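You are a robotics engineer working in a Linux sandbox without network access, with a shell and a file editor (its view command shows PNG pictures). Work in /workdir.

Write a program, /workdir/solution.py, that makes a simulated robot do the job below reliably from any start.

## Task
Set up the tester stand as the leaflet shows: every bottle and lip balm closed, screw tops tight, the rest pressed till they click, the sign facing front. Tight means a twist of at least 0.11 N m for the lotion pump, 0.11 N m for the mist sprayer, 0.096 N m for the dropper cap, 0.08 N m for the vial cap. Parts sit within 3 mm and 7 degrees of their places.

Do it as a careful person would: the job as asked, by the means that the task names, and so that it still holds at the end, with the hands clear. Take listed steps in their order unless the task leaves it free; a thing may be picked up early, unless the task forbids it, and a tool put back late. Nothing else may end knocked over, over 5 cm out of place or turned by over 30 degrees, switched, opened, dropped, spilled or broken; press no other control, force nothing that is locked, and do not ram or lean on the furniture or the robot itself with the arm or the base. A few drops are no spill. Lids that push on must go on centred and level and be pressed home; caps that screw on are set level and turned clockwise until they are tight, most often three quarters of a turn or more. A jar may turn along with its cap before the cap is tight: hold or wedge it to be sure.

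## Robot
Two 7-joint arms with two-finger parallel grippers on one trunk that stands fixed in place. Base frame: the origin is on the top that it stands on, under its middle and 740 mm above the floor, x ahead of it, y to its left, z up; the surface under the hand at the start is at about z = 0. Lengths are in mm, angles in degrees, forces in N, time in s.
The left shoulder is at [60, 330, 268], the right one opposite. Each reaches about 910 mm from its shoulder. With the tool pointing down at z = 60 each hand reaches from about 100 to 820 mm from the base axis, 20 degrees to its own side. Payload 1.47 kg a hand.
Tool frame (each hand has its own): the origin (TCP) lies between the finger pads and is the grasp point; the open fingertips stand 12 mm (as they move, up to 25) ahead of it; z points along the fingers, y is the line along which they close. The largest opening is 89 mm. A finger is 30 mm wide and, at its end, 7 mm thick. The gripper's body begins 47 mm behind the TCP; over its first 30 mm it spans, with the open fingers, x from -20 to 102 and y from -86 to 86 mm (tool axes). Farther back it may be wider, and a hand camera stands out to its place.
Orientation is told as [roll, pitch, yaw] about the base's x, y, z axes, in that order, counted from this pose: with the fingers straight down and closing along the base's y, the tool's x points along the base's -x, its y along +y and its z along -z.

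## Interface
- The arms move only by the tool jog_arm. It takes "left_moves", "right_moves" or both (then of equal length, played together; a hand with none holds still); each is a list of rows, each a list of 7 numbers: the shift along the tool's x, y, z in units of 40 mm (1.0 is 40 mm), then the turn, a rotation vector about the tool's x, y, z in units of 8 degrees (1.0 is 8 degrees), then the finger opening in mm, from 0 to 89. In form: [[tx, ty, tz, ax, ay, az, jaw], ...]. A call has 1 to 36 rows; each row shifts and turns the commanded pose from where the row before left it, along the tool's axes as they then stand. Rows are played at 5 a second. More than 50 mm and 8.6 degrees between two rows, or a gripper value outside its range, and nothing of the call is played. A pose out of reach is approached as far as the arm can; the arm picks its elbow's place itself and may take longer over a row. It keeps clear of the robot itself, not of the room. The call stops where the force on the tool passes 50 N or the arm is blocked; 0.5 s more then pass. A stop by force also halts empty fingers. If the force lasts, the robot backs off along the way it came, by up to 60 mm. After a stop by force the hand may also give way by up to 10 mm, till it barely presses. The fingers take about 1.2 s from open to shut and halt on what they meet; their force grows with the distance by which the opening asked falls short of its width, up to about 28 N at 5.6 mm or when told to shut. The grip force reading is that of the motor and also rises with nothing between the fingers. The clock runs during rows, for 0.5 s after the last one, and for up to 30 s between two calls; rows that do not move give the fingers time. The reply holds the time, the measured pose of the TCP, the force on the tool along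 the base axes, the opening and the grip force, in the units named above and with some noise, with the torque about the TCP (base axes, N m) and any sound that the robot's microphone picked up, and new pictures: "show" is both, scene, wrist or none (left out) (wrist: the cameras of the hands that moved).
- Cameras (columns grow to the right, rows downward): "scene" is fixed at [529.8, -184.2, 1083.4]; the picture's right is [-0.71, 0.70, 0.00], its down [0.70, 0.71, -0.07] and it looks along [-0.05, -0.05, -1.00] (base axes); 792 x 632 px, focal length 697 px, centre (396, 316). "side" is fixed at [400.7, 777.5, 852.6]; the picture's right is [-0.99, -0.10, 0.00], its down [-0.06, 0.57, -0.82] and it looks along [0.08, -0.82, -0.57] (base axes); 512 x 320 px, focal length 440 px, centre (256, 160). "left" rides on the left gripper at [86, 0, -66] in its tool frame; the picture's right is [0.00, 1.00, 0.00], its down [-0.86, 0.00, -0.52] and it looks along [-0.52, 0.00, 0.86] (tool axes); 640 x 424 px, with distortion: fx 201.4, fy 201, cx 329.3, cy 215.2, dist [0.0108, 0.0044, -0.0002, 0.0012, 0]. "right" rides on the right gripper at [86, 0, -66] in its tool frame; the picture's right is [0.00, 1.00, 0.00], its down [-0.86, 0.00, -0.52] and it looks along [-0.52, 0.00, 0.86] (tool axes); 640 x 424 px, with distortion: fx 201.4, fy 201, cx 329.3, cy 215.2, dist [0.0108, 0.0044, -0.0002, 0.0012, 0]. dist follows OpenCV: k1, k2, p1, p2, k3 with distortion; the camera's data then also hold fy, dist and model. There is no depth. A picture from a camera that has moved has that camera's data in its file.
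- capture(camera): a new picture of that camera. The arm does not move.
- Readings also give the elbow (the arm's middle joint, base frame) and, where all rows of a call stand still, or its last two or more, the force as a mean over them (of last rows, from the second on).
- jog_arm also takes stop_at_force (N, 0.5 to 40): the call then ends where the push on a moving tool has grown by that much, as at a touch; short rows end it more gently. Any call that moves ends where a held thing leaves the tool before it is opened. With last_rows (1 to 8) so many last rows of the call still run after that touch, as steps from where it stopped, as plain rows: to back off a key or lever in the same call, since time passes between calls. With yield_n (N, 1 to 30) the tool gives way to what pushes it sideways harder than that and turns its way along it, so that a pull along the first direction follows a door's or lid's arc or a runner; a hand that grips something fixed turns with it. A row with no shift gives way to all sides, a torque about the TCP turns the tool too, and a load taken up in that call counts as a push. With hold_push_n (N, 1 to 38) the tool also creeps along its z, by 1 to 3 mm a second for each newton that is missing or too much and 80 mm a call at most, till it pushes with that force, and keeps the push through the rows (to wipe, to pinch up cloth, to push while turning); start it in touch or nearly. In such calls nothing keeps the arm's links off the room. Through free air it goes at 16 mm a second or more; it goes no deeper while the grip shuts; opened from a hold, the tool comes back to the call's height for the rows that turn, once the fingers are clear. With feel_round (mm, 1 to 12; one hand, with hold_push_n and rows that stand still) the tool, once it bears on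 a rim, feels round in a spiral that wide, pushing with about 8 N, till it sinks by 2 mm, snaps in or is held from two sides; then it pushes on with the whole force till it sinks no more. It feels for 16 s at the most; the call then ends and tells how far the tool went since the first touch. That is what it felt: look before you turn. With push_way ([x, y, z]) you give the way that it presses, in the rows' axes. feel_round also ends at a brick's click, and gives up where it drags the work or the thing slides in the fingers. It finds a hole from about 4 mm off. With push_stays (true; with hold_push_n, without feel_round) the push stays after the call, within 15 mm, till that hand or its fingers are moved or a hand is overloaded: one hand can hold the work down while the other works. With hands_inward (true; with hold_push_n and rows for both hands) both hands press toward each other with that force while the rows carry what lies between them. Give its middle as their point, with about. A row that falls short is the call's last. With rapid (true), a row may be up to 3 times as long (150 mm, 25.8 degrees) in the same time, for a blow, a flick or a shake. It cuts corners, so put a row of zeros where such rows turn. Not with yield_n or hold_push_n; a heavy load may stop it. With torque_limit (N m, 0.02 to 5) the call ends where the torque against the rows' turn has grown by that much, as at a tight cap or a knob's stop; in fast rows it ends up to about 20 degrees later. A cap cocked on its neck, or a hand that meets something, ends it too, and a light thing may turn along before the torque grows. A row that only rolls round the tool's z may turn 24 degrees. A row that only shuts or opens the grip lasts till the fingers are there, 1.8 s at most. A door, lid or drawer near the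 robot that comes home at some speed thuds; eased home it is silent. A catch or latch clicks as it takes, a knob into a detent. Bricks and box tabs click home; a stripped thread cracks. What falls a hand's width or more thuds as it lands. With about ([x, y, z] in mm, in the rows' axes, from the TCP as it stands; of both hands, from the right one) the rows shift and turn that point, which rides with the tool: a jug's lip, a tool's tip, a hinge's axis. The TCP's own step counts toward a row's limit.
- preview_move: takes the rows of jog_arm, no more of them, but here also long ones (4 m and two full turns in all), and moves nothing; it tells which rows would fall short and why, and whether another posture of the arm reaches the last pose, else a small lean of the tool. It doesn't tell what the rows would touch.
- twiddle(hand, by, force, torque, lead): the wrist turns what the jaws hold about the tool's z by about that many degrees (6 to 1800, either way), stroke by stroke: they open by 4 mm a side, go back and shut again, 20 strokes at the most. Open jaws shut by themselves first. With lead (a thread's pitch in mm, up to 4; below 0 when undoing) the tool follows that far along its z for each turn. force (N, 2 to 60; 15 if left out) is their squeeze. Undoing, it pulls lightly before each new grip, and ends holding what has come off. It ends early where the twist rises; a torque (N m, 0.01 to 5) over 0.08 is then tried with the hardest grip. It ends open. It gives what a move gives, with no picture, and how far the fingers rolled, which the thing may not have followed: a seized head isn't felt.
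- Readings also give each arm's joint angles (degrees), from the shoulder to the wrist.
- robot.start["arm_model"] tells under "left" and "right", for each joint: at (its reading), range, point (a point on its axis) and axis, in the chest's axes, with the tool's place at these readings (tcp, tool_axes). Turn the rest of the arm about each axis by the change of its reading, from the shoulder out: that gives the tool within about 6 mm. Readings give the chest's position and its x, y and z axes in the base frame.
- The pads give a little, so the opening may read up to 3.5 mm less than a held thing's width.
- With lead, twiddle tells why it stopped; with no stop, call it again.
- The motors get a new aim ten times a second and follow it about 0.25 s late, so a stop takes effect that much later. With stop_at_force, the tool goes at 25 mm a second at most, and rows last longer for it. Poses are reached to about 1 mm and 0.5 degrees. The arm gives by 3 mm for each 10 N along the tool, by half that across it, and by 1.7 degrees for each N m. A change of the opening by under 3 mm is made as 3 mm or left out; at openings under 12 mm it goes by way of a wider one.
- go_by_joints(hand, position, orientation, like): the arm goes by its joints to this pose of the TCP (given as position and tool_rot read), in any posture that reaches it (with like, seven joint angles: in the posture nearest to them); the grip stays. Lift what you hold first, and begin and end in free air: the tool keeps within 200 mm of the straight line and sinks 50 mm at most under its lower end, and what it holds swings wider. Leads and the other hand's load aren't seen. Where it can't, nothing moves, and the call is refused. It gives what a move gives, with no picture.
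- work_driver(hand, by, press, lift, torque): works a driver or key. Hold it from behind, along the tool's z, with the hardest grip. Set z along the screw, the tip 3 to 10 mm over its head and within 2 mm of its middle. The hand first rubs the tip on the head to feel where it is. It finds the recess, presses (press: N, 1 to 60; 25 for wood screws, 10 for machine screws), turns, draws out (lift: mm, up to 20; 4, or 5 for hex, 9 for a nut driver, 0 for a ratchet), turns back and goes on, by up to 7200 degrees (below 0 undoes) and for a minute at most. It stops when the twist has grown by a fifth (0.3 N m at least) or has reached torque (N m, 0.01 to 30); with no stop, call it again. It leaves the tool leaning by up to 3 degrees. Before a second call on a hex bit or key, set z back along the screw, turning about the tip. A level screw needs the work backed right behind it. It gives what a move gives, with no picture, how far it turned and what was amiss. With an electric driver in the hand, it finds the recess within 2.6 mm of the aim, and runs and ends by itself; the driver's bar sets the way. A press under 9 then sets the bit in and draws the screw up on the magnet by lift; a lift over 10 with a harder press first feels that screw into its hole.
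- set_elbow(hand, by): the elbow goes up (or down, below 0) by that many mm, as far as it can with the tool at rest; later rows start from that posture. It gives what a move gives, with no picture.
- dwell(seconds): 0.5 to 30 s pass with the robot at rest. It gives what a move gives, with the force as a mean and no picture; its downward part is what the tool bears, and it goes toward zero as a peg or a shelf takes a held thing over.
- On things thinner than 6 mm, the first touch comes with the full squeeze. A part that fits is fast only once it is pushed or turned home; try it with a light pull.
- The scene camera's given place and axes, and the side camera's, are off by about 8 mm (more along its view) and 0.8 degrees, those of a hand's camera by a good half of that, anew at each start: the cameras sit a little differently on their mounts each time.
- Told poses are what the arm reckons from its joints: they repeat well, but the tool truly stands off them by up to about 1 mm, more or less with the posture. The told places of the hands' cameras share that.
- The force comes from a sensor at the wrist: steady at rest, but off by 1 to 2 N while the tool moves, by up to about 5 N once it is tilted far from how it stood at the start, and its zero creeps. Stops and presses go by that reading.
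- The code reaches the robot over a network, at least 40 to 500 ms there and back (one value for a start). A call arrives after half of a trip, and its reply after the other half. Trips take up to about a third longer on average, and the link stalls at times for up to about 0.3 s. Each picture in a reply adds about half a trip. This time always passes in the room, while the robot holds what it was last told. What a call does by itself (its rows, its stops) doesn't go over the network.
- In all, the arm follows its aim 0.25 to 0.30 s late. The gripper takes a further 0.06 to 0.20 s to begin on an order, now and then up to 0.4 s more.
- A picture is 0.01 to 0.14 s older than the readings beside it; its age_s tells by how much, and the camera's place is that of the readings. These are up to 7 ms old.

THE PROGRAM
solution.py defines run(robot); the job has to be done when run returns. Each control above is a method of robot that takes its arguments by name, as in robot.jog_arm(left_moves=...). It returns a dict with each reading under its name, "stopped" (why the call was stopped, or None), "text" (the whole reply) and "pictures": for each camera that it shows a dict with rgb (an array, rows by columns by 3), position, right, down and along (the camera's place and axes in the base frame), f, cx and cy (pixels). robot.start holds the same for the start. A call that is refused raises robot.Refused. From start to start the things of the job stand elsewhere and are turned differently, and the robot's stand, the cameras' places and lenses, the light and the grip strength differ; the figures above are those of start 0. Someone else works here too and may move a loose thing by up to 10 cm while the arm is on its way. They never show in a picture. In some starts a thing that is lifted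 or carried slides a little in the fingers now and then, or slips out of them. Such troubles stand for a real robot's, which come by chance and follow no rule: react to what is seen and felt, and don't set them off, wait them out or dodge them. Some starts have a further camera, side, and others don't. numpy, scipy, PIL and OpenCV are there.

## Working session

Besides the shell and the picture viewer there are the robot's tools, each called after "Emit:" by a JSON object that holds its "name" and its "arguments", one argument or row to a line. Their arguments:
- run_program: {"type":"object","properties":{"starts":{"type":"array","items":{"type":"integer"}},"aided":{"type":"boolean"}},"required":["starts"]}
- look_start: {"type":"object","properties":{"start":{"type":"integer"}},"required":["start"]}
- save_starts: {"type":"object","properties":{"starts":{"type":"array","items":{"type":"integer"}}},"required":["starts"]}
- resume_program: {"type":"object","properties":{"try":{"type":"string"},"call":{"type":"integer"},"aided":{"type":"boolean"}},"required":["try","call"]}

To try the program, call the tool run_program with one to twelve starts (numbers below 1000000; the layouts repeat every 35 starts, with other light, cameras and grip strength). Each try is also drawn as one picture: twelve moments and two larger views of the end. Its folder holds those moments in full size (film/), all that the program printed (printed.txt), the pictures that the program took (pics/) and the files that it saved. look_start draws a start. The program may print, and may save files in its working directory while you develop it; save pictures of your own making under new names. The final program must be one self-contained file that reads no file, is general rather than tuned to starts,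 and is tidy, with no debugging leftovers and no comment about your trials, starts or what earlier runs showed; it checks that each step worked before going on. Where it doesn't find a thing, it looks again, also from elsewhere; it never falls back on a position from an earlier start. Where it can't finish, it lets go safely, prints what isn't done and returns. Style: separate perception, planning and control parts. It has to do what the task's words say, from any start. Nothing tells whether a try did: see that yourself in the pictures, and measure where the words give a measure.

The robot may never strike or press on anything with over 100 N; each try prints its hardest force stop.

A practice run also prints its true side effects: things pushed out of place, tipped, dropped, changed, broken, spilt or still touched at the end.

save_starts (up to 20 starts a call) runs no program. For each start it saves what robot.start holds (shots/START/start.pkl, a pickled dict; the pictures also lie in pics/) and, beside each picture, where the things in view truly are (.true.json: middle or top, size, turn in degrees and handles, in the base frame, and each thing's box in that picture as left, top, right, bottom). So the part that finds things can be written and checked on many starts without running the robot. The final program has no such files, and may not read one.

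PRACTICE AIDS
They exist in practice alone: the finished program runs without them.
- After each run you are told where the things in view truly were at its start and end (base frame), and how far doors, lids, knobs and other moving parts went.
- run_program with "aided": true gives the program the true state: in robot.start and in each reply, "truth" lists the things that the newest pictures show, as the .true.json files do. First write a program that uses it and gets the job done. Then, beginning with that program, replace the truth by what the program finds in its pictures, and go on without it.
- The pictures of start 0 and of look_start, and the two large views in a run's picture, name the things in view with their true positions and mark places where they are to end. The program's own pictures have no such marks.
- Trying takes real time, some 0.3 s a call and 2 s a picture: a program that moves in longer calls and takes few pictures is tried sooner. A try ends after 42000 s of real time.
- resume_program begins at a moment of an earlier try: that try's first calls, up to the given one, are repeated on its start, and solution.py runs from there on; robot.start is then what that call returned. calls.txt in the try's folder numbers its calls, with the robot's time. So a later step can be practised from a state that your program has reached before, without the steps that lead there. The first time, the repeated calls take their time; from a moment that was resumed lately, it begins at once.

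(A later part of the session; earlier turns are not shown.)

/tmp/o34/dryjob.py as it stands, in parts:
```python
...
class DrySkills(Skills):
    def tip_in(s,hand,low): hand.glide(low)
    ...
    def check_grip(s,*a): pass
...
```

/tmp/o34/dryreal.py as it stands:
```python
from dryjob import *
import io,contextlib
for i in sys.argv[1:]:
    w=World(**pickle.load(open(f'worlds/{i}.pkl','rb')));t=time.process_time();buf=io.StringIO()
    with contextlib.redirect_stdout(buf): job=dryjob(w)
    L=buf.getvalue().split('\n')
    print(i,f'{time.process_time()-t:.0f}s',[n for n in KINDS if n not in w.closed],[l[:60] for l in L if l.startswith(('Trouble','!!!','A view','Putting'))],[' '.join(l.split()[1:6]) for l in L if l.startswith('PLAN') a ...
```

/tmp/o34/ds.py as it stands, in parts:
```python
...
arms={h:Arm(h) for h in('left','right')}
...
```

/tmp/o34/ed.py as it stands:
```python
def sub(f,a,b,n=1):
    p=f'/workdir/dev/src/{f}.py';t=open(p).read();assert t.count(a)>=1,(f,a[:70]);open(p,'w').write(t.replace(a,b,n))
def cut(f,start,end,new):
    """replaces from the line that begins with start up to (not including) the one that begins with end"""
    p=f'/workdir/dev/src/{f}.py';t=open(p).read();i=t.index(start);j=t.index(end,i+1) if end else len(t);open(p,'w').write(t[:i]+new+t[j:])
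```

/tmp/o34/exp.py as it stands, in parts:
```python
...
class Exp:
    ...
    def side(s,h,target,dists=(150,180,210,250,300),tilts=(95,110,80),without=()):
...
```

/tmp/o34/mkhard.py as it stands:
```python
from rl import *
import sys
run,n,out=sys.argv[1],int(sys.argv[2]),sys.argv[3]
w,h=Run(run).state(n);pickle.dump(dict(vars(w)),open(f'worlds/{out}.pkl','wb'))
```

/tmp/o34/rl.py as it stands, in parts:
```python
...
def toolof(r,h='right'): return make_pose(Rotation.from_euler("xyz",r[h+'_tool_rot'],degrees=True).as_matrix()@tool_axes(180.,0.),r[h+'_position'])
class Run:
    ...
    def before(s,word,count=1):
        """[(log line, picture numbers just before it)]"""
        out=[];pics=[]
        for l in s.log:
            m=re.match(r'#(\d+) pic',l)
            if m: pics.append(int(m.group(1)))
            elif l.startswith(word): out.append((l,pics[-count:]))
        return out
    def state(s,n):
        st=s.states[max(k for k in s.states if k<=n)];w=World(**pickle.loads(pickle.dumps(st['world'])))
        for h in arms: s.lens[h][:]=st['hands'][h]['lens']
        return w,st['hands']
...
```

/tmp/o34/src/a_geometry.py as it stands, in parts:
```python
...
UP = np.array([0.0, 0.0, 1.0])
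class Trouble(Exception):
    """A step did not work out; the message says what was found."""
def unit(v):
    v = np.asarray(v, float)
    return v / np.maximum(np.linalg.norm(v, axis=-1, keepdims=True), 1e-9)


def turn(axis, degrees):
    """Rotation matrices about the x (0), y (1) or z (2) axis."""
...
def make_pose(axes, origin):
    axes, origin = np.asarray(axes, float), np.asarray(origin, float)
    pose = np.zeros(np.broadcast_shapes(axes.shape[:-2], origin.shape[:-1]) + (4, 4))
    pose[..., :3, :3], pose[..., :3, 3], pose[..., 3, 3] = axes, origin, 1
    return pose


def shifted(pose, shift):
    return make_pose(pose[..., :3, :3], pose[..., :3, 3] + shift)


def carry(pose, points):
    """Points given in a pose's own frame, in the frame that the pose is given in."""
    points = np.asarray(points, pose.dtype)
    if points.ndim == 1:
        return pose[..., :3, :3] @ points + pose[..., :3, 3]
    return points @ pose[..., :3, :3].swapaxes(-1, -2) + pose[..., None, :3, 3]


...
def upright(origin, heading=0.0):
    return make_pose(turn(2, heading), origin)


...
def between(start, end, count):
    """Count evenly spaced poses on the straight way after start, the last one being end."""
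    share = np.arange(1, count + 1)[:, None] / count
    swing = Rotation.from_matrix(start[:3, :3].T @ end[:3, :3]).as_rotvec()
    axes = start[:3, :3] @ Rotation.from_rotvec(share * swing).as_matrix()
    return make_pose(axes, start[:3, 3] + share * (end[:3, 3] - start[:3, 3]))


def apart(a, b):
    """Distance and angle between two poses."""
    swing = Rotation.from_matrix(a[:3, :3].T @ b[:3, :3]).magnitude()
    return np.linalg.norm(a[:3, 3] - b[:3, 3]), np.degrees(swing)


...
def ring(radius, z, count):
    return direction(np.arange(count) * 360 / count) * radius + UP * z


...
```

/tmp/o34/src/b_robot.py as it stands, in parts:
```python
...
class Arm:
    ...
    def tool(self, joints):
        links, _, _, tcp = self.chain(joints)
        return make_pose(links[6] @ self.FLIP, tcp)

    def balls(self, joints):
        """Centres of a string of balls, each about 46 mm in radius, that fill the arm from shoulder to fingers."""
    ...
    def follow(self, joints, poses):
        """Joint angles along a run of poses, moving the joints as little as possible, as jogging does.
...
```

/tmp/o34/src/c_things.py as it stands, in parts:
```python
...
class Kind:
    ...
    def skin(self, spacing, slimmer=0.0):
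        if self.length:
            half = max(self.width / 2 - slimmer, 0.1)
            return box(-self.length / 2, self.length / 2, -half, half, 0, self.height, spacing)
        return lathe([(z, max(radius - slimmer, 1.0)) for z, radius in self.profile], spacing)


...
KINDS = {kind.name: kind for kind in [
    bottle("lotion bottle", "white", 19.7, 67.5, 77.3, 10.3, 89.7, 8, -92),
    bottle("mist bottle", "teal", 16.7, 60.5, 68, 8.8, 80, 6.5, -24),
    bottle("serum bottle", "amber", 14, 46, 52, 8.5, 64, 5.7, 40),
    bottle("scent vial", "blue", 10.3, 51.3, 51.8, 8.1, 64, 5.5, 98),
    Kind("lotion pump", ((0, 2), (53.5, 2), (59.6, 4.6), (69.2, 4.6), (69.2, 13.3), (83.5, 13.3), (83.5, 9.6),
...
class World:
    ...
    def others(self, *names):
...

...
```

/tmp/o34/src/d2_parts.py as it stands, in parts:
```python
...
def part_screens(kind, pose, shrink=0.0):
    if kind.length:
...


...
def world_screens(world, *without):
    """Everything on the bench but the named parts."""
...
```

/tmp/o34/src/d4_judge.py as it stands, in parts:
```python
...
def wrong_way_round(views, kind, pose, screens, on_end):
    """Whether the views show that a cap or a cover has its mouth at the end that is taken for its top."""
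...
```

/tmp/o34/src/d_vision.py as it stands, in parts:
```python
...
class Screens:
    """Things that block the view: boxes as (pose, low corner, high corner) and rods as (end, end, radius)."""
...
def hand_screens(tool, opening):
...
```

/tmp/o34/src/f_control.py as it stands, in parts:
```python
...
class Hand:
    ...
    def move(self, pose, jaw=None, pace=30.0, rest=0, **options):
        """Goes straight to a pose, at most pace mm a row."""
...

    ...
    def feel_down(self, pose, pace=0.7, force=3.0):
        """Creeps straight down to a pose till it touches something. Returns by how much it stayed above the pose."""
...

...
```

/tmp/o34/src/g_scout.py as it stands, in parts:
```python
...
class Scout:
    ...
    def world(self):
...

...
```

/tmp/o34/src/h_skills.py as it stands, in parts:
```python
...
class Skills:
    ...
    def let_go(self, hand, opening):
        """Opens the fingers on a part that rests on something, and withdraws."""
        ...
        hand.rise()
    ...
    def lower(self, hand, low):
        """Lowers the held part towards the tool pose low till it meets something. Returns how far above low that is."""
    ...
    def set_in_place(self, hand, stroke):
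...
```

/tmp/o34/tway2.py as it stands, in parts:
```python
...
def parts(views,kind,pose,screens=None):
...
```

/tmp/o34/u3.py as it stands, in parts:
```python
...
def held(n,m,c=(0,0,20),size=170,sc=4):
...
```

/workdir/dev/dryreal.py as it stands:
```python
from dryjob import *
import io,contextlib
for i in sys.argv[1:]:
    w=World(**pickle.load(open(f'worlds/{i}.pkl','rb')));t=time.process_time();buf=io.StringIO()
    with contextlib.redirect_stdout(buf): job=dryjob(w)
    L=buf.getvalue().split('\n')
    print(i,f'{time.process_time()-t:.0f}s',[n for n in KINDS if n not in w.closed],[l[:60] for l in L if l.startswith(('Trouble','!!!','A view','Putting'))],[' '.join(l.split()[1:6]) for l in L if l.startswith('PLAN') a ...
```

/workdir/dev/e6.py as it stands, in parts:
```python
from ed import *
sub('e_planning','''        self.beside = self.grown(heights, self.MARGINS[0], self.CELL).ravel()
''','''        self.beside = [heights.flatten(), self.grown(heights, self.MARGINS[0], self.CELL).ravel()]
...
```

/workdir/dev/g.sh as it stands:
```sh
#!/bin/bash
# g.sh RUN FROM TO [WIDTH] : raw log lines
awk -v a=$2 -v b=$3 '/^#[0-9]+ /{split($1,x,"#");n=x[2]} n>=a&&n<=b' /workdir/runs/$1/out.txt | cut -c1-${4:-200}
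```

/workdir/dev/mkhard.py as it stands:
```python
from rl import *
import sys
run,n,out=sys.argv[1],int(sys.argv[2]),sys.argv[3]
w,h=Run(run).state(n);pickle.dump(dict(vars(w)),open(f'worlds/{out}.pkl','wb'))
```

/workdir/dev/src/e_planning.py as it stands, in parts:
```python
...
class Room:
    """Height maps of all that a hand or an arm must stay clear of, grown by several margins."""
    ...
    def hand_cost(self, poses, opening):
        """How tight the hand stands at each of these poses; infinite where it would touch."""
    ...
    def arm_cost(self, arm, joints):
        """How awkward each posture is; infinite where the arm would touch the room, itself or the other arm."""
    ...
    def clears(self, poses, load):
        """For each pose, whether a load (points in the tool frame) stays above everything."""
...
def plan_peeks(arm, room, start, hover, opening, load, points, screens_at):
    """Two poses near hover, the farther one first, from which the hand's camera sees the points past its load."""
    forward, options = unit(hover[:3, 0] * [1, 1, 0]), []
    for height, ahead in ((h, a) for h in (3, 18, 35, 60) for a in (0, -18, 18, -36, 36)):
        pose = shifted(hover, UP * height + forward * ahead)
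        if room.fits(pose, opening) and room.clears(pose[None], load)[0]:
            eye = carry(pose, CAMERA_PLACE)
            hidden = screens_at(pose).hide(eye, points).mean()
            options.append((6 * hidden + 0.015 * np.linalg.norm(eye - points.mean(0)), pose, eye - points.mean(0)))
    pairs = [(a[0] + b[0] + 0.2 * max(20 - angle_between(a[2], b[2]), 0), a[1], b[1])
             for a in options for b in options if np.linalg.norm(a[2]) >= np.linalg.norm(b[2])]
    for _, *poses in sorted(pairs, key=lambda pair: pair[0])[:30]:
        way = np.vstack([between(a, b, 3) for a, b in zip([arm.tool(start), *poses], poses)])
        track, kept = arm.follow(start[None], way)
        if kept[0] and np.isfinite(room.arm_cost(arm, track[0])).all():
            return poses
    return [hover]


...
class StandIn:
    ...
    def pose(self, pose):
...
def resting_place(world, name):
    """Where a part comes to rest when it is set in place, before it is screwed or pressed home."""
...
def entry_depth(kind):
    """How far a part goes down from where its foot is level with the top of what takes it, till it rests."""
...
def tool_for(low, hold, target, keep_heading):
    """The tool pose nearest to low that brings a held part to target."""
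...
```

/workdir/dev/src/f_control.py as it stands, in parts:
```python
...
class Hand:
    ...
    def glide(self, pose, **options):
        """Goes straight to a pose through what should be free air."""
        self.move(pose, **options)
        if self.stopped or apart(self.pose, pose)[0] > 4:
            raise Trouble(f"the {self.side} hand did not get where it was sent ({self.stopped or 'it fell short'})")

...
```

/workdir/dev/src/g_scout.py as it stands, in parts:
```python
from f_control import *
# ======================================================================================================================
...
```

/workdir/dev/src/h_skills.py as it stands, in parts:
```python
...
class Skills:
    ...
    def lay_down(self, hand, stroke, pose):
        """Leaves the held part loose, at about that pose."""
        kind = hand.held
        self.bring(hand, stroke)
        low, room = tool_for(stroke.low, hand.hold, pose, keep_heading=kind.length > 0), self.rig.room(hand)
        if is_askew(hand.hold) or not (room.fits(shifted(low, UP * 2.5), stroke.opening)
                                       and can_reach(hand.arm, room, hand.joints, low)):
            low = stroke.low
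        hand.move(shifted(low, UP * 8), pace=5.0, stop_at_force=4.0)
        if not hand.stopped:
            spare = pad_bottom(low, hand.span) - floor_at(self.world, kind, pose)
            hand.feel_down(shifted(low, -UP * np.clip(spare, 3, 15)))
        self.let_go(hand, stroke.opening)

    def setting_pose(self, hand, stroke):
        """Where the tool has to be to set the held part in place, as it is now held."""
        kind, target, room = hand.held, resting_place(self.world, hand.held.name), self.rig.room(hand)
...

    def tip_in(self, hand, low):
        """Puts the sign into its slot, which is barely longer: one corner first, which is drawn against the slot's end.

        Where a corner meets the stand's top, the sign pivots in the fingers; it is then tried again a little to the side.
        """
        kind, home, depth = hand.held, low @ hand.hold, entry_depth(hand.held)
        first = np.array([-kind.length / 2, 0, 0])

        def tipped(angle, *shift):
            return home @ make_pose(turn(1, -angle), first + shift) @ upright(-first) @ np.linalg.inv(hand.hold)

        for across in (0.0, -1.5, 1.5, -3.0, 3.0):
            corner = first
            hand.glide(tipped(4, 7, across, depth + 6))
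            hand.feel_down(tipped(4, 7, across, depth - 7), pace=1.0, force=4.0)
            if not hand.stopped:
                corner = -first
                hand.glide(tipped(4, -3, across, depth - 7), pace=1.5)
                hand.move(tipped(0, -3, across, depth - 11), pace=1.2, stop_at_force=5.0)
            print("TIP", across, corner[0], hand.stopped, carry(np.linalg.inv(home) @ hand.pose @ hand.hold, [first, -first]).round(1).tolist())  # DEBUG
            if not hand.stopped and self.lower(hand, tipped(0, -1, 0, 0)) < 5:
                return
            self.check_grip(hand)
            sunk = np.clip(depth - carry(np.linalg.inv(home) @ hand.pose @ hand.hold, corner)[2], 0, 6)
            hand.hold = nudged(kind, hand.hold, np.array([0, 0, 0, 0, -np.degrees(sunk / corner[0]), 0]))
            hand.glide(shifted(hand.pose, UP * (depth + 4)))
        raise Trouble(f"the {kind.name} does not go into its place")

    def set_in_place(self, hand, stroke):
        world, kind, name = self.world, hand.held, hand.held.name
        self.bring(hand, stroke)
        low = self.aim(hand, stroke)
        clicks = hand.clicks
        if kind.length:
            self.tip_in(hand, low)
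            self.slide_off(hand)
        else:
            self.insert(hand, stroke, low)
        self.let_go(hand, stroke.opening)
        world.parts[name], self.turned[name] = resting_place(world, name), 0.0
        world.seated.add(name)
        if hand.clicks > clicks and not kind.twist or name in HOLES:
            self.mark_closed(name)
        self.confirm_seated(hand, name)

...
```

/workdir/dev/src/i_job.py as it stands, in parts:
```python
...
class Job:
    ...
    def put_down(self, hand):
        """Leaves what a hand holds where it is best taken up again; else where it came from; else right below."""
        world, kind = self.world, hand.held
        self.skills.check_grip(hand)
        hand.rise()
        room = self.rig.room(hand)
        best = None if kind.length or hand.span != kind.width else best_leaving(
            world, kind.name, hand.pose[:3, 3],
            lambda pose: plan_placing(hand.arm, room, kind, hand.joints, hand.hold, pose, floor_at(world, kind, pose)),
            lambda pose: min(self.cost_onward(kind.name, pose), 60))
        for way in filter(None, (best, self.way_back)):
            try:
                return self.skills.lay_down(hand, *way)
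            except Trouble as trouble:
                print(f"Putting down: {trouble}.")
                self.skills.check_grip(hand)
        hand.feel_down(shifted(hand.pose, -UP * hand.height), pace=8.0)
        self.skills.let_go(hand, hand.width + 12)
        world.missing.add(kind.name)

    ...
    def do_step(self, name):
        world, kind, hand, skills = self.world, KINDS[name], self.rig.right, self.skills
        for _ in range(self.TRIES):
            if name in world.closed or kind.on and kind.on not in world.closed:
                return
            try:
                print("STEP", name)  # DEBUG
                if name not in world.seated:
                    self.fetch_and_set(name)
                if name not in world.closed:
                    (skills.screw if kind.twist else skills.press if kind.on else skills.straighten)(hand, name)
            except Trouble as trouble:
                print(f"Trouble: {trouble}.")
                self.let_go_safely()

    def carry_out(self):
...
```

```bash
cd /workdir/dev; sed -n 1,75p harness.py | cut -c1-220; python - <<'E'
from rl import *
R=Run('035_start26');w,h=R.state(961)
print(sorted(k for k in R.states if 940<k<970))
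r=R.P[962]['reading'];print(toolof(r).round(2), r['right_joint angles'], r['right_elbow'])
print({n:p[:3,3].round(1) for n,p in w.parts.items() if n in w.seated})
E
./g.sh 035_start26 975 1010 170
```

```text
"""Development only: logs every robot call and keeps the pictures."""
import sys,time,pickle,re,os,json,numpy as np
sys.path.insert(0,'/workdir/dev/src')
np.set_printoptions(precision=1,suppress=True,linewidth=220)
def f(v,n=1): return '['+','.join(f'{x:.{n}f}' for x in v)+']'
class Logged:
    def __init__(s,robot,quiet=True):
        s._r=robot;s.job=None;s.start=robot.start;s.Refused=robot.Refused;s.n=0;s.t0=time.time();s.last=robot.start
        s.out=open('out.txt','w',buffering=1);s.pk=open('pics.pkl','wb');s.real=sys.stdout
        if quiet: sys.stdout=s.out
        pickle.dump(('start',{k:v for k,v in robot.start.items() if k!='pictures'}),s.pk)
        for c,p in robot.start.get('pictures',{}).items(): s.keep(c,p)
    def keep(s,c,p):
        pickle.dump(('pic',s.n,c,{k:v for k,v in p.items() if k!='rgb'},{k:v for k,v in s.last.items() if k.startswith(('left_','right_','truth'))}),s.pk);s.pk.flush()
    def __getattr__(s,name):
        fn=getattr(s._r,name)
        def call(**kw):
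            s.n+=1
            try: r=fn(**kw)
            except s._r.Refused as e:
                print(f'#{s.n} {name} REFUSED',e,str(kw)[:400],file=s.out);raise
            if 'left_position' in r: s.last=r
            if 'truth' in r: s.last=dict(s.last,truth=r['truth'])
            for c,p in (r.get('pictures') or {}).items(): s.keep(c,p)
            if s.job and name in('capture','go_by_joints'):
                j=s.job;w=j.rig.world
                pickle.dump(('state',s.n,dict(world=w and dict(vars(w)),hands={h.side:dict(lens=h.lens,held=h.held and h.held.name,hold=h.hold,jaw=h.jaw,rise_to=h.rise_to) for h in j.rig.hands})),s.pk)
            if name=='capture': print(f'#{s.n} pic {kw["camera"]}',file=s.out);return r
            if name=='preview_move': return r
            hs=[kw['hand']] if 'hand' in kw else [h for h in('left','right') if h+'_moves' in kw] or ['right']
            o={k:v for k,v in kw.items() if k not in('hand','left_moves','right_moves','position','orientation','like')}
            for h in hs:
                ex=[l for l in r['text'].split('\n') if l.strip() and not l.startswith(('t:','left_','right_','chest')) and 'joints allow a turn' not in l and not l.startswith(('hardest press','stops so far'))]
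                ex=' | '.join(ex);ex=ex.replace('the force on the tool changed by as much as was asked','touch');ex=re.sub(r"; the commanded pose[^|]*","",ex);ex=re.sub(r"stopped in row (\d+) \(\w+ hand\):",r"STOP\1",ex)
                rows=kw.get(h+'_moves');dq=f" dq{np.abs(np.array(kw['like'])-r[h+'_joint angles']).max():.0f} q{f(r[h+'_joint angles'],0)}" if 'like' in kw else ''
                print(f"#{s.n} {r['t']:.0f}s {h[0].upper()} {'jog%d'%len(rows) if rows else name[:7]}{dq} {o or ''} p{f(r[h+'_position'])} r{f(r[h+'_tool_rot'],0)} F{f(r[h+'_contact_force'])} M{f(r[h+'_moment'],3)} w{r[h
            return r
        return call
def load(run):
    """pictures of a run: list of dicts with rgb, n, name, reading"""
    import cv2,glob
    d=sorted(glob.glob(f'/workdir/runs/{run}*'))[0] if not run.startswith('/') else run
    out=[];fh=open(d+'/pics.pkl','rb');files=sorted(glob.glob(d+'/pics/*.png'),key=lambda x:int(x.split('/')[-1].split('_')[0]))
    by={}
    for x in files: by.setdefault(x.split('_')[-1][:-4],[]).append(x)
    while True:
        try: e=pickle.load(fh)
        except EOFError: break
        if e[0]=='pic':
            _,n,c,p,r=e;p.update(n=n,name=c,reading=r,file=by[c].pop(0));p['rgb']=cv2.imread(p['file'])[:,:,::-1].copy();out.append(p)
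    return out

def restore(job,G):
    """with dev/resume.txt = 'RUN CALL' and a start time > 0: takes up that run's state"""
    if not os.path.exists('/workdir/dev/resume.txt') or job.rig.robot.start['t']<1: return
    import glob
    run,call=open('/workdir/dev/resume.txt').read().split();fh=open(sorted(glob.glob(f'/workdir/runs/{run}*'))[0]+'/pics.pkl','rb');st=None
    while True:
        try: e=pickle.load(fh)
        except EOFError: break
        if e[0]=='state' and e[1]<=int(call): st=e[2]
    job.rig.world=G['World'](**st['world']);job.scout.survey=lambda:None;job.rig.parked.add('left')
    for h in job.rig.hands:
        d=st['hands'][h.side];h.lens[:]=d['lens'];h.held=G['KINDS'].get(d['held']);h.hold=d['hold'];h.jaw=d['jaw'];h.rise_to=d['rise_to']
[941, 942, 943, 944, 945, 947, 948, 949, 950, 952, 957, 958, 959, 960, 962, 965, 966, 967]
[[   0.9    0.3   -0.2  528.4]
 [   0.3   -0.9   -0.1 -337.9]
 [  -0.2   -0.    -1.   175.1]
 [   0.     0.     0.     1. ]] [-60.4, 36.5, 75.7, 105.1, -36.0, 83.9, 7.2] [194.9, -466.0, 495.9]
{'lotion bottle': array([ 569.3, -409.1,   33.8]), 'mist bottle': array([ 521.6, -361.7,   33.6]), 'serum bottle': array([ 475.6, -315.7,   33.5]), 'scent vial': array([ 434.8, -275. ,   33.2]), 'lotion pump': array([ 569.6, -408.4,   43.1]), 'mist sprayer': array([ 519.8, -361. ,   43.3]), 'dropper cap': array([ 475.5, -315.5,   42.6]), 'roller insert': array([ 435.2, -275.1,   89.4]), 'wide cover': array([ 568.8, -408.3,  127.2]), 'slim cover': array([ 520.2, -361.2,  117.2]), 'vial cap': array([ 434.4, -274.5,   85.7]), 'pink tube': array([ 610. , -364.6,   15.4]), 'yellow tube': array([ 567.8, -322.8,   15.4]), 'green tube': array([ 524.9, -281.1,   15.2]), 'purple tube': array([ 482.8, -237.8,   15.1]), 'pink cap': array([ 609.6,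 -365.4,   62.1])}
#975 pic right
#976 1544s R go_by_j dq2 q[-8,56,13,57,-13,73,-11]  p[730.6,-355.5,78.7] r[0,-5,-165] F[0.9,0.1,-0.2] M[0.010,0.170,-0.040] w55.6 g0 
#977 pic right
#978 1546s R go_by_j dq0 q[-11,50,17,70,-20,61,-96]  p[734.4,-357.3,78.9] r[0,-5,-75] F[1.0,-0.1,-0.6] M[0.030,0.190,-0.050] w55.6 g0 
#979 pic right
LOCATE yellow cap set() [-169.2 -138.5   18.2] [-0.3  0.7 -0.1] h-23 t0
PLAN yellow cap 3.5 right span17 [ 0.  -0.  28.5] (-35, 0, 35, 0.7) (-55, 0, 35, 0.9)
#980 1549s R jog1  p[734.9,-358.1,79.0] r[0,-5,-75] F[1.0,-0.1,-0.1] M[0.040,0.190,-0.040] w34.4 g0 
#981 1550s R go_by_j dq1 q[-11,50,14,67,-12,64,-96]  p[733.2,-353.4,86.5] r[0,0,-80] F[1.1,-0.5,-0.2] M[0.090,0.180,-0.030] w34.4 g0 
#982 pic right
SIGHT yellow cap 0.95 0.95 n66 d0.48 [ 0.1 -0.1 -0. ]
#983 1551s R jog1  p[733.4,-354.6,64.5] r[-0,0,-80] F[1.0,0.1,-0.5] M[0.000,0.180,-0.030] w34.4 g0 
#984 pic right
SIGHT yellow cap 0.92 0.94 n81 d0.48 [-0.   0.1 -0.1]
#985 1553s R jog5 {'stop_at_force': 4.0} p[733.6,-353.8,47.3] r[0,0,-80] F[0.9,0.0,-0.3] M[0.010,0.170,-0.030] w34.4 g0 
#986 1554s R jog3 {'stop_at_force': 4.0} p[732.6,-353.6,37.2] r[0,0,-80] F[1.2,-0.1,-0.4] M[0.020,0.220,-0.030] w34.4 g0 
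#987 1556s R jog1  p[733.0,-353.7,37.4] r[-0,0,-80] F[1.5,-0.5,0.2] M[0.080,0.210,-0.030] w17.6 g28 
#988 1557s R jog2  p[732.2,-353.6,85.1] r[-0,0,-80] F[0.8,0.0,-0.6] M[0.010,0.160,-0.040] w17.6 g28 
#989 pic right
HOLD 1.00 n71 d0.61 [-0.2 -0.4 -0.1] 0.2
#990 1558s R go_by_j dq2 q[14,10,-14,111,3,60,-81]  p[567.9,-322.7,194.8] r[-0,0,-100] F[1.1,0.1,-0.5] M[0.000,0.190,-0.030] w17.6 g28 
#991 pic right
HOLD 0.95 n73 d0.42 [ 0.  -0.2  0.1] 0.0
#992 1560s R jog2  p[562.8,-358.0,173.4] r[0,0,-100] F[1.0,0.2,-0.2] M[-0.020,0.180,-0.040] w17.6 g29 
#993 pic right
#994 1561s R jog2  p[568.1,-322.8,130.5] r[0,-0,-100] F[1.0,0.1,-0.2] M[-0.020,0.180,-0.020] w17.6 g28 
#995 pic right
HOLD 0.94 n143 d0.41 [-0.   0.1 -0.1] 0.1
WAYUP -0.11237216
SEATED yellow tube 0.78 n195 d0.42 [0.  0.7 0.1] [-29.8 -44.2  16.5]
#996 1562s R jog1  p[568.8,-322.0,112.6] r[0,-0,-100] F[0.9,-0.1,-0.2] M[0.020,0.170,-0.030] w17.6 g28 
#997 1563s R jog2 {'stop_at_force': 3.0} p[568.3,-321.0,108.3] r[0,-0,-100] F[1.4,0.0,-0.1] M[0.010,0.210,-0.040] w17.6 g28 
#998 1569s R jog30 {'stop_at_force': 3.0} p[568.3,-322.3,92.6] r[0,-0,-100] F[1.0,0.3,0.9] M[-0.010,0.150,-0.030] w17.6 g28 STOP27 touch
INSERT yellow cap gap -0.6 foot 62.9 [-0.2 -0.4]
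#999 1570s R jog1  p[568.2,-322.3,92.5] r[0,-0,-100] F[0.8,0.1,-0.3] M[0.000,0.160,-0.040] w34.8 g0 
#1000 1572s R jog4  p[568.1,-322.7,193.9] r[0,-0,-100] F[0.7,0.3,-0.6] M[-0.020,0.150,-0.040] w34.8 g0 
#1001 pic right
SEATED yellow cap 0.84 n63 d0.46 [-0.  -1.1  0. ] [-30.6 -43.4  64.4]
#1002 1573s R jog1  p[568.6,-322.7,194.3] r[0,-0,-100] F[1.4,0.1,-0.4] M[0.000,0.240,-0.040] w0.0 g23 
#1003 1575s R go_by_j dq4 q[15,10,-15,112,3,59,-51]  p[567.7,-322.9,190.3] r[0,0,-130] F[0.7,0.1,-0.5] M[0.000,0.140,-0.040] w0.0 g23 
#1004 1576s R jog2  p[568.2,-323.0,133.6] r[0,0,-130] F[1.1,0.1,-0.3] M[0.000,0.210,-0.030] w0.0 g22 
#1005 pic right
SEATED yellow cap 0.82 n79 d0.49 [-0.5  0.4  0. ] [-29.9 -43.3  64.4]
#1006 1577s R jog3  p[567.2,-323.5,110.1] r[0,-0,-130] F[0.7,0.0,-0.1] M[0.010,0.130,-0.030] w0.0 g23 
#1007 1580s R jog19 {'stop_at_force': 3.0} p[567.9,-322.3,105.8] r[0,0,-130] F[1.1,0.1,0.7] M[0.000,0.200,-0.030] w0.0 g22 STOP11 touch
#1008 1582s R jog6  p[567.5,-322.6,105.4] r[0,0,-130] F[1.0,0.2,7.0] M[0.010,0.190,-0.030] w0.0 g22 
#1009 1583s R jog6  p[568.0,-322.3,104.5] r[1,1,-130] F[0.6,0.0,16.8] M[-0.020,0.210,-0.040] w0.0 g22 
#1010 1585s R jog5  p[568.7,-322.6,104.3] r[1,1,-130] F[0.2,-0.1,23.6] M[0.030,0.210,-0.040] w0.0 g22 
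```

```bash
cd /workdir/dev; ./g.sh 035_start29 544 553 200; ./g.sh 035_start29 511 519 200; ./g.sh 035_start23 911 916 200;
```

```text
#544 985s R jog2  p[569.8,-410.4,184.1] r[0,82,70] F[-0.4,0.3,-0.8] M[-0.120,0.030,0.070] w24.0 g28 
#545 pic right
HOLD 0.91 n151 d0.45 [-0.1  0.  -0. ] 0.1
WAYUP -0.27076697
Trouble: the wide cover is held upside down.
#546 986s R jog1  p[569.1,-410.6,199.6] r[1,82,71] F[-0.5,0.2,-1.2] M[-0.150,0.050,0.080] w24.0 g28 
#547 990s R go_by_j dq1 q[-3,44,-2,54,-25,74,100]  p[752.6,-484.1,262.3] r[-12,24,77] F[0.7,0.0,-0.8] M[-0.050,0.090,-0.050] w24.0 g29 
#548 991s R go_by_j dq1 q[-10,51,9,66,1,64,85]  p[733.5,-364.3,86.9] r[0,-7,90] F[0.4,-0.2,-0.4] M[0.030,0.070,0.000] w23.6 g0 
#549 pic right
HOLD 0.83 n69 d0.59 [ 0.5 -0.3  4. ] 2.0
#550 992s R jog8 {'stop_at_force': 4.0} p[734.4,-364.3,86.8] r[-0,-7,90] F[0.3,0.1,-0.2] M[-0.020,0.050,0.000] w0.0 g23 STOP1 the held thing left the tool
#551 994s R jog1  p[734.4,-364.2,86.5] r[-0,-7,90] F[0.5,0.0,-0.2] M[0.000,0.070,0.020] w43.2 g0 
STEP wide cover
#552 996s R jog1  p[734.4,-364.2,86.5] r[-0,-7,90] F[0.5,0.1,-0.1] M[-0.020,0.070,0.010] w56.4 g0 
#553 997s R go_by_j dq2 q[-4,45,2,68,4,64,116]  p[736.6,-351.7,128.6] r[0,-5,60] F[0.5,0.2,-0.1] M[-0.020,0.090,0.000] w56.4 g0 
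#511 932s R jog1  p[571.1,-415.7,195.5] r[-47,90,-137] F[-0.9,0.3,-0.7] M[0.090,0.000,-0.120] w24.0 g28 
#512 935s R go_by_j dq1 q[-40,39,19,76,63,110,-112]  p[609.9,-345.5,351.2] r[-42,84,-128] F[-0.7,0.5,-0.4] M[0.040,-0.010,-0.100] w24.0 g28 
#513 938s R go_by_j dq1 q[-23,46,15,68,21,86,-22]  p[658.1,-344.2,147.2] r[-36,-7,-171] F[0.2,-0.2,0.1] M[-0.010,0.010,0.010] w24.0 g28 
#514 941s R go_by_j dq1 q[-12,53,16,61,-13,67,48]  p[742.0,-362.3,92.4] r[0,-0,135] F[0.9,0.1,-0.2] M[-0.020,0.130,0.000] w24.0 g28 
#515 pic right
HOLD 0.80 n70 d0.59 [0.2 0.1 3.2] 8.0
#516 944s R jog9 {'stop_at_force': 4.0} p[744.6,-365.0,52.4] r[-0,-8,135] F[0.6,-0.4,0.1] M[0.050,0.090,0.010] w24.0 g28 
#517 949s R jog24 {'stop_at_force': 3.0} p[743.9,-363.9,40.3] r[0,-8,135] F[0.7,-0.2,0.3] M[0.030,0.080,0.010] w24.0 g28 STOP21 touch
#518 950s R jog1  p[743.9,-363.9,40.2] r[0,-8,135] F[0.6,-0.2,-0.2] M[0.040,0.090,0.010] w42.8 g0 
#519 951s R jog2  p[743.6,-364.0,92.5] r[0,-8,135] F[0.4,-0.3,-0.3] M[0.050,0.070,0.000] w42.8 g0 
STEP wide cover
#911 pic right
SIGHT green cap 0.74 0.67 n110 d0.65 [ 0.5  0.  -0.1]
#912 1450s R jog2  p[177.5,-140.4,57.6] r[0,-30,170] F[0.6,0.3,-0.2] M[-0.040,0.110,0.010] w29.1 g0 
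#913 pic right
SIGHT green cap 0.75 0.69 n107 d0.58 [-0.4 -0.  -0. ]
#914 1451s R jog5 {'stop_at_force': 4.0} p[177.3,-139.5,40.7] r[0,-30,170] F[0.5,0.4,-0.2] M[-0.060,0.090,0.030] w29.1 g0 
#915 1452s R jog3 {'stop_at_force': 4.0} p[178.1,-139.3,39.6] r[-0,-30,170] F[-0.5,1.0,0.9] M[-0.090,0.020,0.030] w29.1 g0 STOP2 touch
Trouble: the fingers did not get down to the green cap (stopped in row 2 (right hand): the force on the tool changed by as much as was asked; the commanded pose now lies on the row's line, as far alon
#916 1454s R jog2  p[177.3,-140.7,89.6] r[-0,-30,170] F[0.7,0.1,-0.6] M[-0.020,0.150,0.010] w29.1 g0 
STEP green cap
```

```bash
cd /workdir/dev; cat ed.py; grep -n "felt" src/*.py dry*.py thard.py mkhard.py; sed -n 1,169p src/a_geometry.py | grep -n "^def \|^class " 
```

```text
def sub(f,a,b,n=1):
    p=f'/workdir/dev/src/{f}.py';t=open(p).read();assert t.count(a)>=1,(f,a[:70]);open(p,'w').write(t.replace(a,b,n))
def cut(f,start,end,new):
    """replaces from the line that begins with start up to (not including) the one that begins with end"""
    p=f'/workdir/dev/src/{f}.py';t=open(p).read();i=t.index(start);j=t.index(end,i+1) if end else len(t);open(p,'w').write(t[:i]+new+t[j:])
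src/c_things.py:172:    felt: set = field(default_factory=set)       # the caps and covers of which touch has told which end is open
src/c_things.py:193:        for names in (self.seated, self.closed, self.felt):
src/d4_judge.py:147:    wrong = kind.name not in world.felt and wrong_way_round(views, kind, pose, screens, not is_lying(pose))
src/h_skills.py:67:        felt = min(set(COVERS) - world.seated, key=lambda cover: abs(KINDS[cover].width - hand.width), default=name)
src/h_skills.py:68:        if name in COVERS and felt != name and transfer.span == kind.width and hand.grips(KINDS[felt].width):
src/h_skills.py:71:            raise Trouble(f"the {name} turns out to be the {felt}")
src/h_skills.py:114:        if kind.name not in self.world.felt and wrong_way_round(views, kind, hand.hold, Screens(), True):
src/h_skills.py:225:            self.world.felt.add(kind.name)
dryjob.py:53:FELT=next(i+1 for i,l in enumerate(open('/workdir/dev/src/h_skills.py')) if 'KINDS[felt].width' in l)
22:class Trouble(Exception):
26:def unit(v):
31:def turn(axis, degrees):
43:def make_pose(axes, origin):
50:def shifted(pose, shift):
54:def carry(pose, points):
62:def azimuth(v):
66:def angle_between(a, b):
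70:def wrap(degrees):
74:def direction(heading, elevation=0.0):
79:def upright(origin, heading=0.0):
83:def along(origin, axis):
88:def tool_axes(heading, tilt):
93:def roll_pitch_yaw(axes):
100:def between(start, end, count):
108:def apart(a, b):
114:def steps(low, high, spacing):
118:def block(near, far, spacing):
128:def box(x0, x1, y0, y1, z0, z1, spacing):
132:def sheet(x0, x1, y0, y1, z, spacing):
137:def ring(radius, z, count):
141:def lathe(profile, spacing):
150:def beyond(values, low, high):
155:def outside(points, rectangle):
161:def nearest(a, b):
167:def gap_to_segment(points, a, b):
```

```bash
cd /workdir/dev; cp -r src old/src_035; cat > e7.py <<'E'
from ed import *
sub('c_things','''    felt: set = field(default_factory=set)       # the caps and covers of which touch has told which end is open
''','''    sure: dict = field(default_factory=dict)     # what has told, in the hand, which end of a cap is open: sight or touch
''')
sub('c_things','''        for names in (self.seated, self.closed, self.felt):
            names.discard(name)
''','''        self.seated.discard(name)
        self.closed.discard(name)
        self.sure.pop(name, None)
''')
sub('d4_judge','kind.name not in world.felt and','kind.name not in world.sure and')
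sub('h_skills','''        if kind.name not in self.world.felt and wrong_way_round(views, kind, hand.hold, Screens(), True):
            self.upside_down(hand)

    def upside_down(self, hand):
''','''        if self.world.sure.get(kind.name) != "touch" and wrong_way_round(views, kind, hand.hold, Screens(), True):
            self.upside_down(hand, "sight")

    def upside_down(self, hand, told_by):
        self.world.sure[hand.held.name] = told_by
''')
sub('h_skills','''            self.world.felt.add(kind.name)
            self.upside_down(hand)
''','''            self.upside_down(hand, "touch")
''')
sub('h_skills','''            hand.feel_down(shifted(low, -UP * np.clip(spare, 3, 15)))
        self.let_go(hand, stroke.opening)
''','''            hand.feel_down(shifted(low, -UP * np.clip(spare, 3, 15)))
        if hand.width < 2:
            self.check_grip(hand)
        self.let_go(hand, stroke.opening)
''')
cut('h_skills','    def tip_in(','    def set_in_place(','''    def tip_in(self, hand, low):
        """Puts the sign into its slot, which is barely longer: one corner first, which is drawn against the slot's end.

        Where a corner meets the stand's top, it is tried again a little to the side.
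        """
        kind, home, depth = hand.held, low @ hand.hold, entry_depth(hand.held)
        first, drawn = np.array([-kind.length / 2, 0, 0]), -3.0

        def tipped(angle, *shift):
            return home @ make_pose(turn(1, -angle), first + shift) @ upright(-first) @ np.linalg.inv(hand.hold)

        def from_home(corner):
            return carry(np.linalg.inv(home) @ hand.pose @ hand.hold, corner) - corner

        for across in (0.0, -1.5, 1.5, -3.0, 3.0, 0.0, -1.5, 1.5, -4.5, 4.5):
            hand.move(tipped(4, 7, across, depth + 6))
            hand.feel_down(tipped(4, 7, across, depth - 7), pace=1.0, force=4.0)
            if from_home(first)[2] < depth - 4:
                hand.move(tipped(4, drawn, across, depth - 7), pace=1.5, stop_at_force=8.0)
                end = from_home(first)[0] - 0.7 * bool(hand.stopped)
                hand.move(tipped(0, end, across, depth - 11), pace=1.2, stop_at_force=5.0)
                print("TIP", across, drawn, round(end, 1), bool(hand.stopped), from_home(first), from_home(-first))  # DEBUG
                if from_home(-first)[2] < depth - 5 and self.lower(hand, tipped(0, end + 1, across / 2, 0)) < 5:
                    return
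                drawn -= 2.0
            print("TIP FAILED", across, from_home(first), from_home(-first))  # DEBUG
            self.check_grip(hand)
            hand.move(shifted(hand.pose, UP * (depth + 4)))
        raise Trouble(f"the {kind.name} does not go into its place")

''')
sub('e_planning','''        way = np.vstack([between(a, b, 3) for a, b in zip([arm.tool(start), *poses], poses)])
        track, kept = arm.follow(start[None], way)
        if kept[0] and np.isfinite(room.arm_cost(arm, track[0])).all():
            return poses
''','''        way = np.vstack([between(a, b, 12) for a, b in zip([arm.tool(start), *poses], [*poses, hover])])
        if np.isfinite(room.hand_cost(way[:-2], opening)).all() and room.clears(way[:-2], load).all():
            track, kept = arm.follow(start[None], way[3::4])
            if kept[0] and np.isfinite(room.arm_cost(arm, track[0])).all():
                return poses
''')
sub('e_planning','key=lambda pair: pair[0])[:30]:','key=lambda pair: pair[0])[:60]:')
sub('i_job','''                print(f"Putting down: {trouble}.")
                self.skills.check_grip(hand)
''','''                print(f"Putting down: {trouble}.")
            if not hand.held:
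                return
            self.skills.check_grip(hand)
''')
E
python e7.py; sed -i "s/World(\*\*pickle.loads(pickle.dumps(st\['world'\])))/World(**{k:v for k,v in pickle.loads(pickle.dumps(st['world'])).items() if k!='felt'})/" rl.py; sed -i "s/G\['World'\](\*\*st\['world'\])/G['World'](**{k:v for k,v in st['world'].items() if k!='felt'})/" harness.py; sed -n 96,117p src/a_geometry.py
cat > tpeek.py <<'E'
from rl import *
import glob,time
for run in sorted(glob.glob('/workdir/runs/035_*')):
    R=Run(run.split('/')[-1]);out=[]
    for l,pics in R.before('WAYUP',3):
        n=pics[0];w,h=R.state(n);r=R.P[n]['reading'];name=h['right']['held']
        if not name: continue
        kind=KINDS[name];hold=h['right']['hold'];tool=toolof(r);arm=arms['right'];q=np.array(r['right_joint angles']);width=r['right_grip_width']
        room=Room(w,w.others(),arms['left'].balls(np.array(r['left_joint angles'])))
        low=tool_for(tool,hold,resting_place(w,name),kind.length>0);depth=entry_depth(kind);rim=carry(resting_place(w,name),ring(kind.width/2,depth,12))
        sc=lambda pose:hand_screens(pose,width)+part_screens(kind,pose@hold)+world_screens(w,kind.on)
        P=plan_peeks(arm,room,q,shifted(low,UP*(depth+8)),round(width),carry(hold,kind.skin(8)),rim,sc)
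        old=[toolof(R.P[k]['reading']) for k in pics[1:]]
        d=[round(apart(a,b)[0]) for a,b in zip(P,old)]
        if len(P)<2 or max(d)>4: out.append((name,len(P),d))
    print(run[-10:],out,flush=True)
E
timeout 560 python tpeek.py
```

```text
    rest = turn(2, -yaw) @ axes
    return np.array([np.degrees(np.arctan2(-rest[1, 2], rest[1, 1])), -azimuth(rest[::2, 0]), yaw])


def between(start, end, count):
    """Count evenly spaced poses on the straight way after start, the last one being end."""
    share = np.arange(1, count + 1)[:, None] / count
    swing = Rotation.from_matrix(start[:3, :3].T @ end[:3, :3]).as_rotvec()
    axes = start[:3, :3] @ Rotation.from_rotvec(share * swing).as_matrix()
    return make_pose(axes, start[:3, 3] + share * (end[:3, 3] - start[:3, 3]))


def apart(a, b):
    """Distance and angle between two poses."""
    swing = Rotation.from_matrix(a[:3, :3].T @ b[:3, :3]).magnitude()
    return np.linalg.norm(a[:3, 3] - b[:3, 3]), np.degrees(swing)


def steps(low, high, spacing):
    return np.linspace(low, high, int(np.ceil(abs(high - low) / spacing)) + 1)


035_start1 [('slim cover', 2, [24, 18]), ('vial cap', 2, [25, 19])]
035_start2 [('slim cover', 2, [18, 29])]
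35_start23 [('mist bottle', 2, [1, 23]), ('serum bottle', 2, [1, 15]), ('dropper cap', 2, [24, 2]), ('slim cover', 2, [3, 7])]
35_start26 [('dropper cap', 2, [23, 1]), ('roller insert', 2, [30, 1])]
35_start29 [('wide cover', 2, [19, 26]), ('pink cap', 2, [1, 15])]
35_start31 [('roller insert', 2, [31, 24])]
35_start33 [('lotion pump', 2, [32, 39]), ('dropper cap', 2, [18, 32]), ('slim cover', 2, [18, 32]), ('vial cap', 2, [17, 26]), ('yellow tube', 2, [6, 5]), ('yellow cap', 2, [2, 18])]
35_start34 [('mist sprayer', 2, [1, 18])]
035_start4 [('lotion pump', 2, [22, 2])]
035_start8 [('roller insert', 2, [31, 25])]
```

```bash
cd /workdir/dev; python - <<'E'
from rl import *
R=Run('035_start26');n=960
w,h=R.state(n);r=R.P[n]['reading'];name=h['right']['held']
kind=KINDS[name];hold=h['right']['hold'];tool=toolof(r);arm=arms['right'];q=np.array(r['right_joint angles']);width=r['right_grip_width']
room=Room(w,w.others(),arms['left'].balls(np.array(r['left_joint angles'])))
low=tool_for(tool,hold,resting_place(w,name),kind.length>0);depth=entry_depth(kind);rim=carry(resting_place(w,name),ring(kind.width/2,depth,12))
sc=lambda pose:hand_screens(pose,width)+part_screens(kind,pose@hold)+world_screens(w,kind.on)
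hover=shifted(low,UP*(depth+8));print(hover[:3,3])
P=plan_peeks(arm,room,q,hover,round(width),carry(hold,kind.skin(8)),rim,sc)
print([p[:3,3] for p in P])
a=toolof(R.P[962]['reading'])
for hgt in (3,18,35):
  for ah in (0,-18,18):
    b=shifted(hover,UP*hgt+unit(hover[:3,0]*[1,1,0])*ah);print(b[:3,3],room.hand_cost(between(a,b,12),18))
E
```

```text
[ 561.5 -325.3  114.7]
[array([ 544.6, -331.5,  174.7]), array([ 561.5, -325.3,  132.7])]
[ 561.5 -325.3  117.7] [9.  inf inf inf inf inf 4.  1.  0.3 0.3 0.3 0. ]
[ 544.6 -331.5  117.7] [ 9. inf inf inf inf inf inf inf inf inf inf inf]
[ 578.4 -319.1  117.7] [9.  inf inf inf 1.  0.3 0.  0.  0.  0.  0.  0. ]
[ 561.5 -325.3  132.7] [4.  inf inf inf inf inf 4.  1.  0.3 0.3 0.  0. ]
[ 544.6 -331.5  132.7] [ 9. inf inf inf inf inf inf inf inf inf inf inf]
[ 578.4 -319.1  132.7] [4.  9.  inf 9.  1.  0.3 0.  0.  0.  0.  0.  0. ]
[ 561.5 -325.3  149.7] [1.  4.  9.  9.  inf 9.  4.  1.  0.3 0.  0.  0. ]
[ 544.6 -331.5  149.7] [ 4.  4.  9. inf inf inf inf inf inf inf inf inf]
[ 578.4 -319.1  149.7] [1.  4.  9.  4.  1.  0.3 0.  0.  0.  0.  0.  0. ]
```

```bash
cd /workdir/dev; cat > e8.py <<'E'
from ed import *
sub('e_planning','''        if np.isfinite(room.hand_cost(way[:-2], opening)).all() and room.clears(way[:-2], load).all():
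''','''        if room.hand_cost(way, opening).max() <= tightest and room.clears(way[:-2], load).all():
''')
sub('e_planning','''    for _, *poses in sorted(pairs''','''    tightest = np.clip(room.hand_cost(hover[None], opening)[0], 4, 25)
    for _, *poses in sorted(pairs''')
sub('f_control','''        """Goes straight to a pose through what should be free air."""
        self.move(pose, **options)
''','''        """Goes straight to a pose through what should be free air; if that is far, so that a touch would stop it."""
        if apart(self.pose, pose)[0] > 12:
            options["stop_at_force"] = 10.0
        self.move(pose, **options)
''')
sub('i_job','''                    (skills.screw if kind.twist else skills.press if kind.on else skills.straighten)(hand, name)
            except Trouble as trouble:
                print(f"Trouble: {trouble}.")
''','''                    (skills.screw if kind.twist else skills.press if kind.on else skills.straighten)(hand, name)
            except Exception as trouble:         # whatever is amiss, the step is begun anew from a safe state
                isinstance(trouble, Trouble) or __import__("traceback").print_exc(file=__import__("sys").stdout)  # DEBUG
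                print(f"Trouble: {trouble}.")
''')
E
python e8.py; timeout 280 python tpeek.py | cut -c1-250; python dryreal.py 0
```

```text
035_start1 [('slim cover', 2, [24, 18]), ('vial cap', 2, [25, 19]), ('yellow cap', 2, [1, 17]), ('purple cap', 2, [69, 39])]
035_start2 [('slim cover', 2, [18, 29])]
35_start23 [('mist bottle', 2, [1, 23]), ('serum bottle', 2, [1, 15]), ('scent vial', 2, [17, 1]), ('dropper cap', 2, [24, 2]), ('slim cover', 2, [3, 7]), ('green tube', 2, [18, 2])]
35_start26 [('dropper cap', 2, [23, 1]), ('roller insert', 2, [30, 1])]
35_start29 [('wide cover', 2, [19, 26]), ('pink cap', 2, [18, 0])]
35_start31 [('roller insert', 2, [31, 24])]
35_start33 [('lotion pump', 2, [32, 39]), ('dropper cap', 2, [18, 32]), ('slim cover', 2, [18, 32]), ('vial cap', 2, [17, 26]), ('yellow tube', 2, [6, 5]), ('yellow cap', 2, [17, 2])]
35_start34 [('mist sprayer', 2, [1, 18]), ('green tube', 2, [18, 2]), ('yellow cap', 2, [17, 0])]
035_start4 [('lotion pump', 2, [22, 2]), ('purple tube', 2, [1, 17])]
035_start8 [('roller insert', 2, [31, 25]), ('purple tube', 2, [1, 17])]
0 70s [] [] ['slim cover 17.3 right span22']
```

```bash
cd /workdir/dev; python build.py
```

```text
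3299 lines
```

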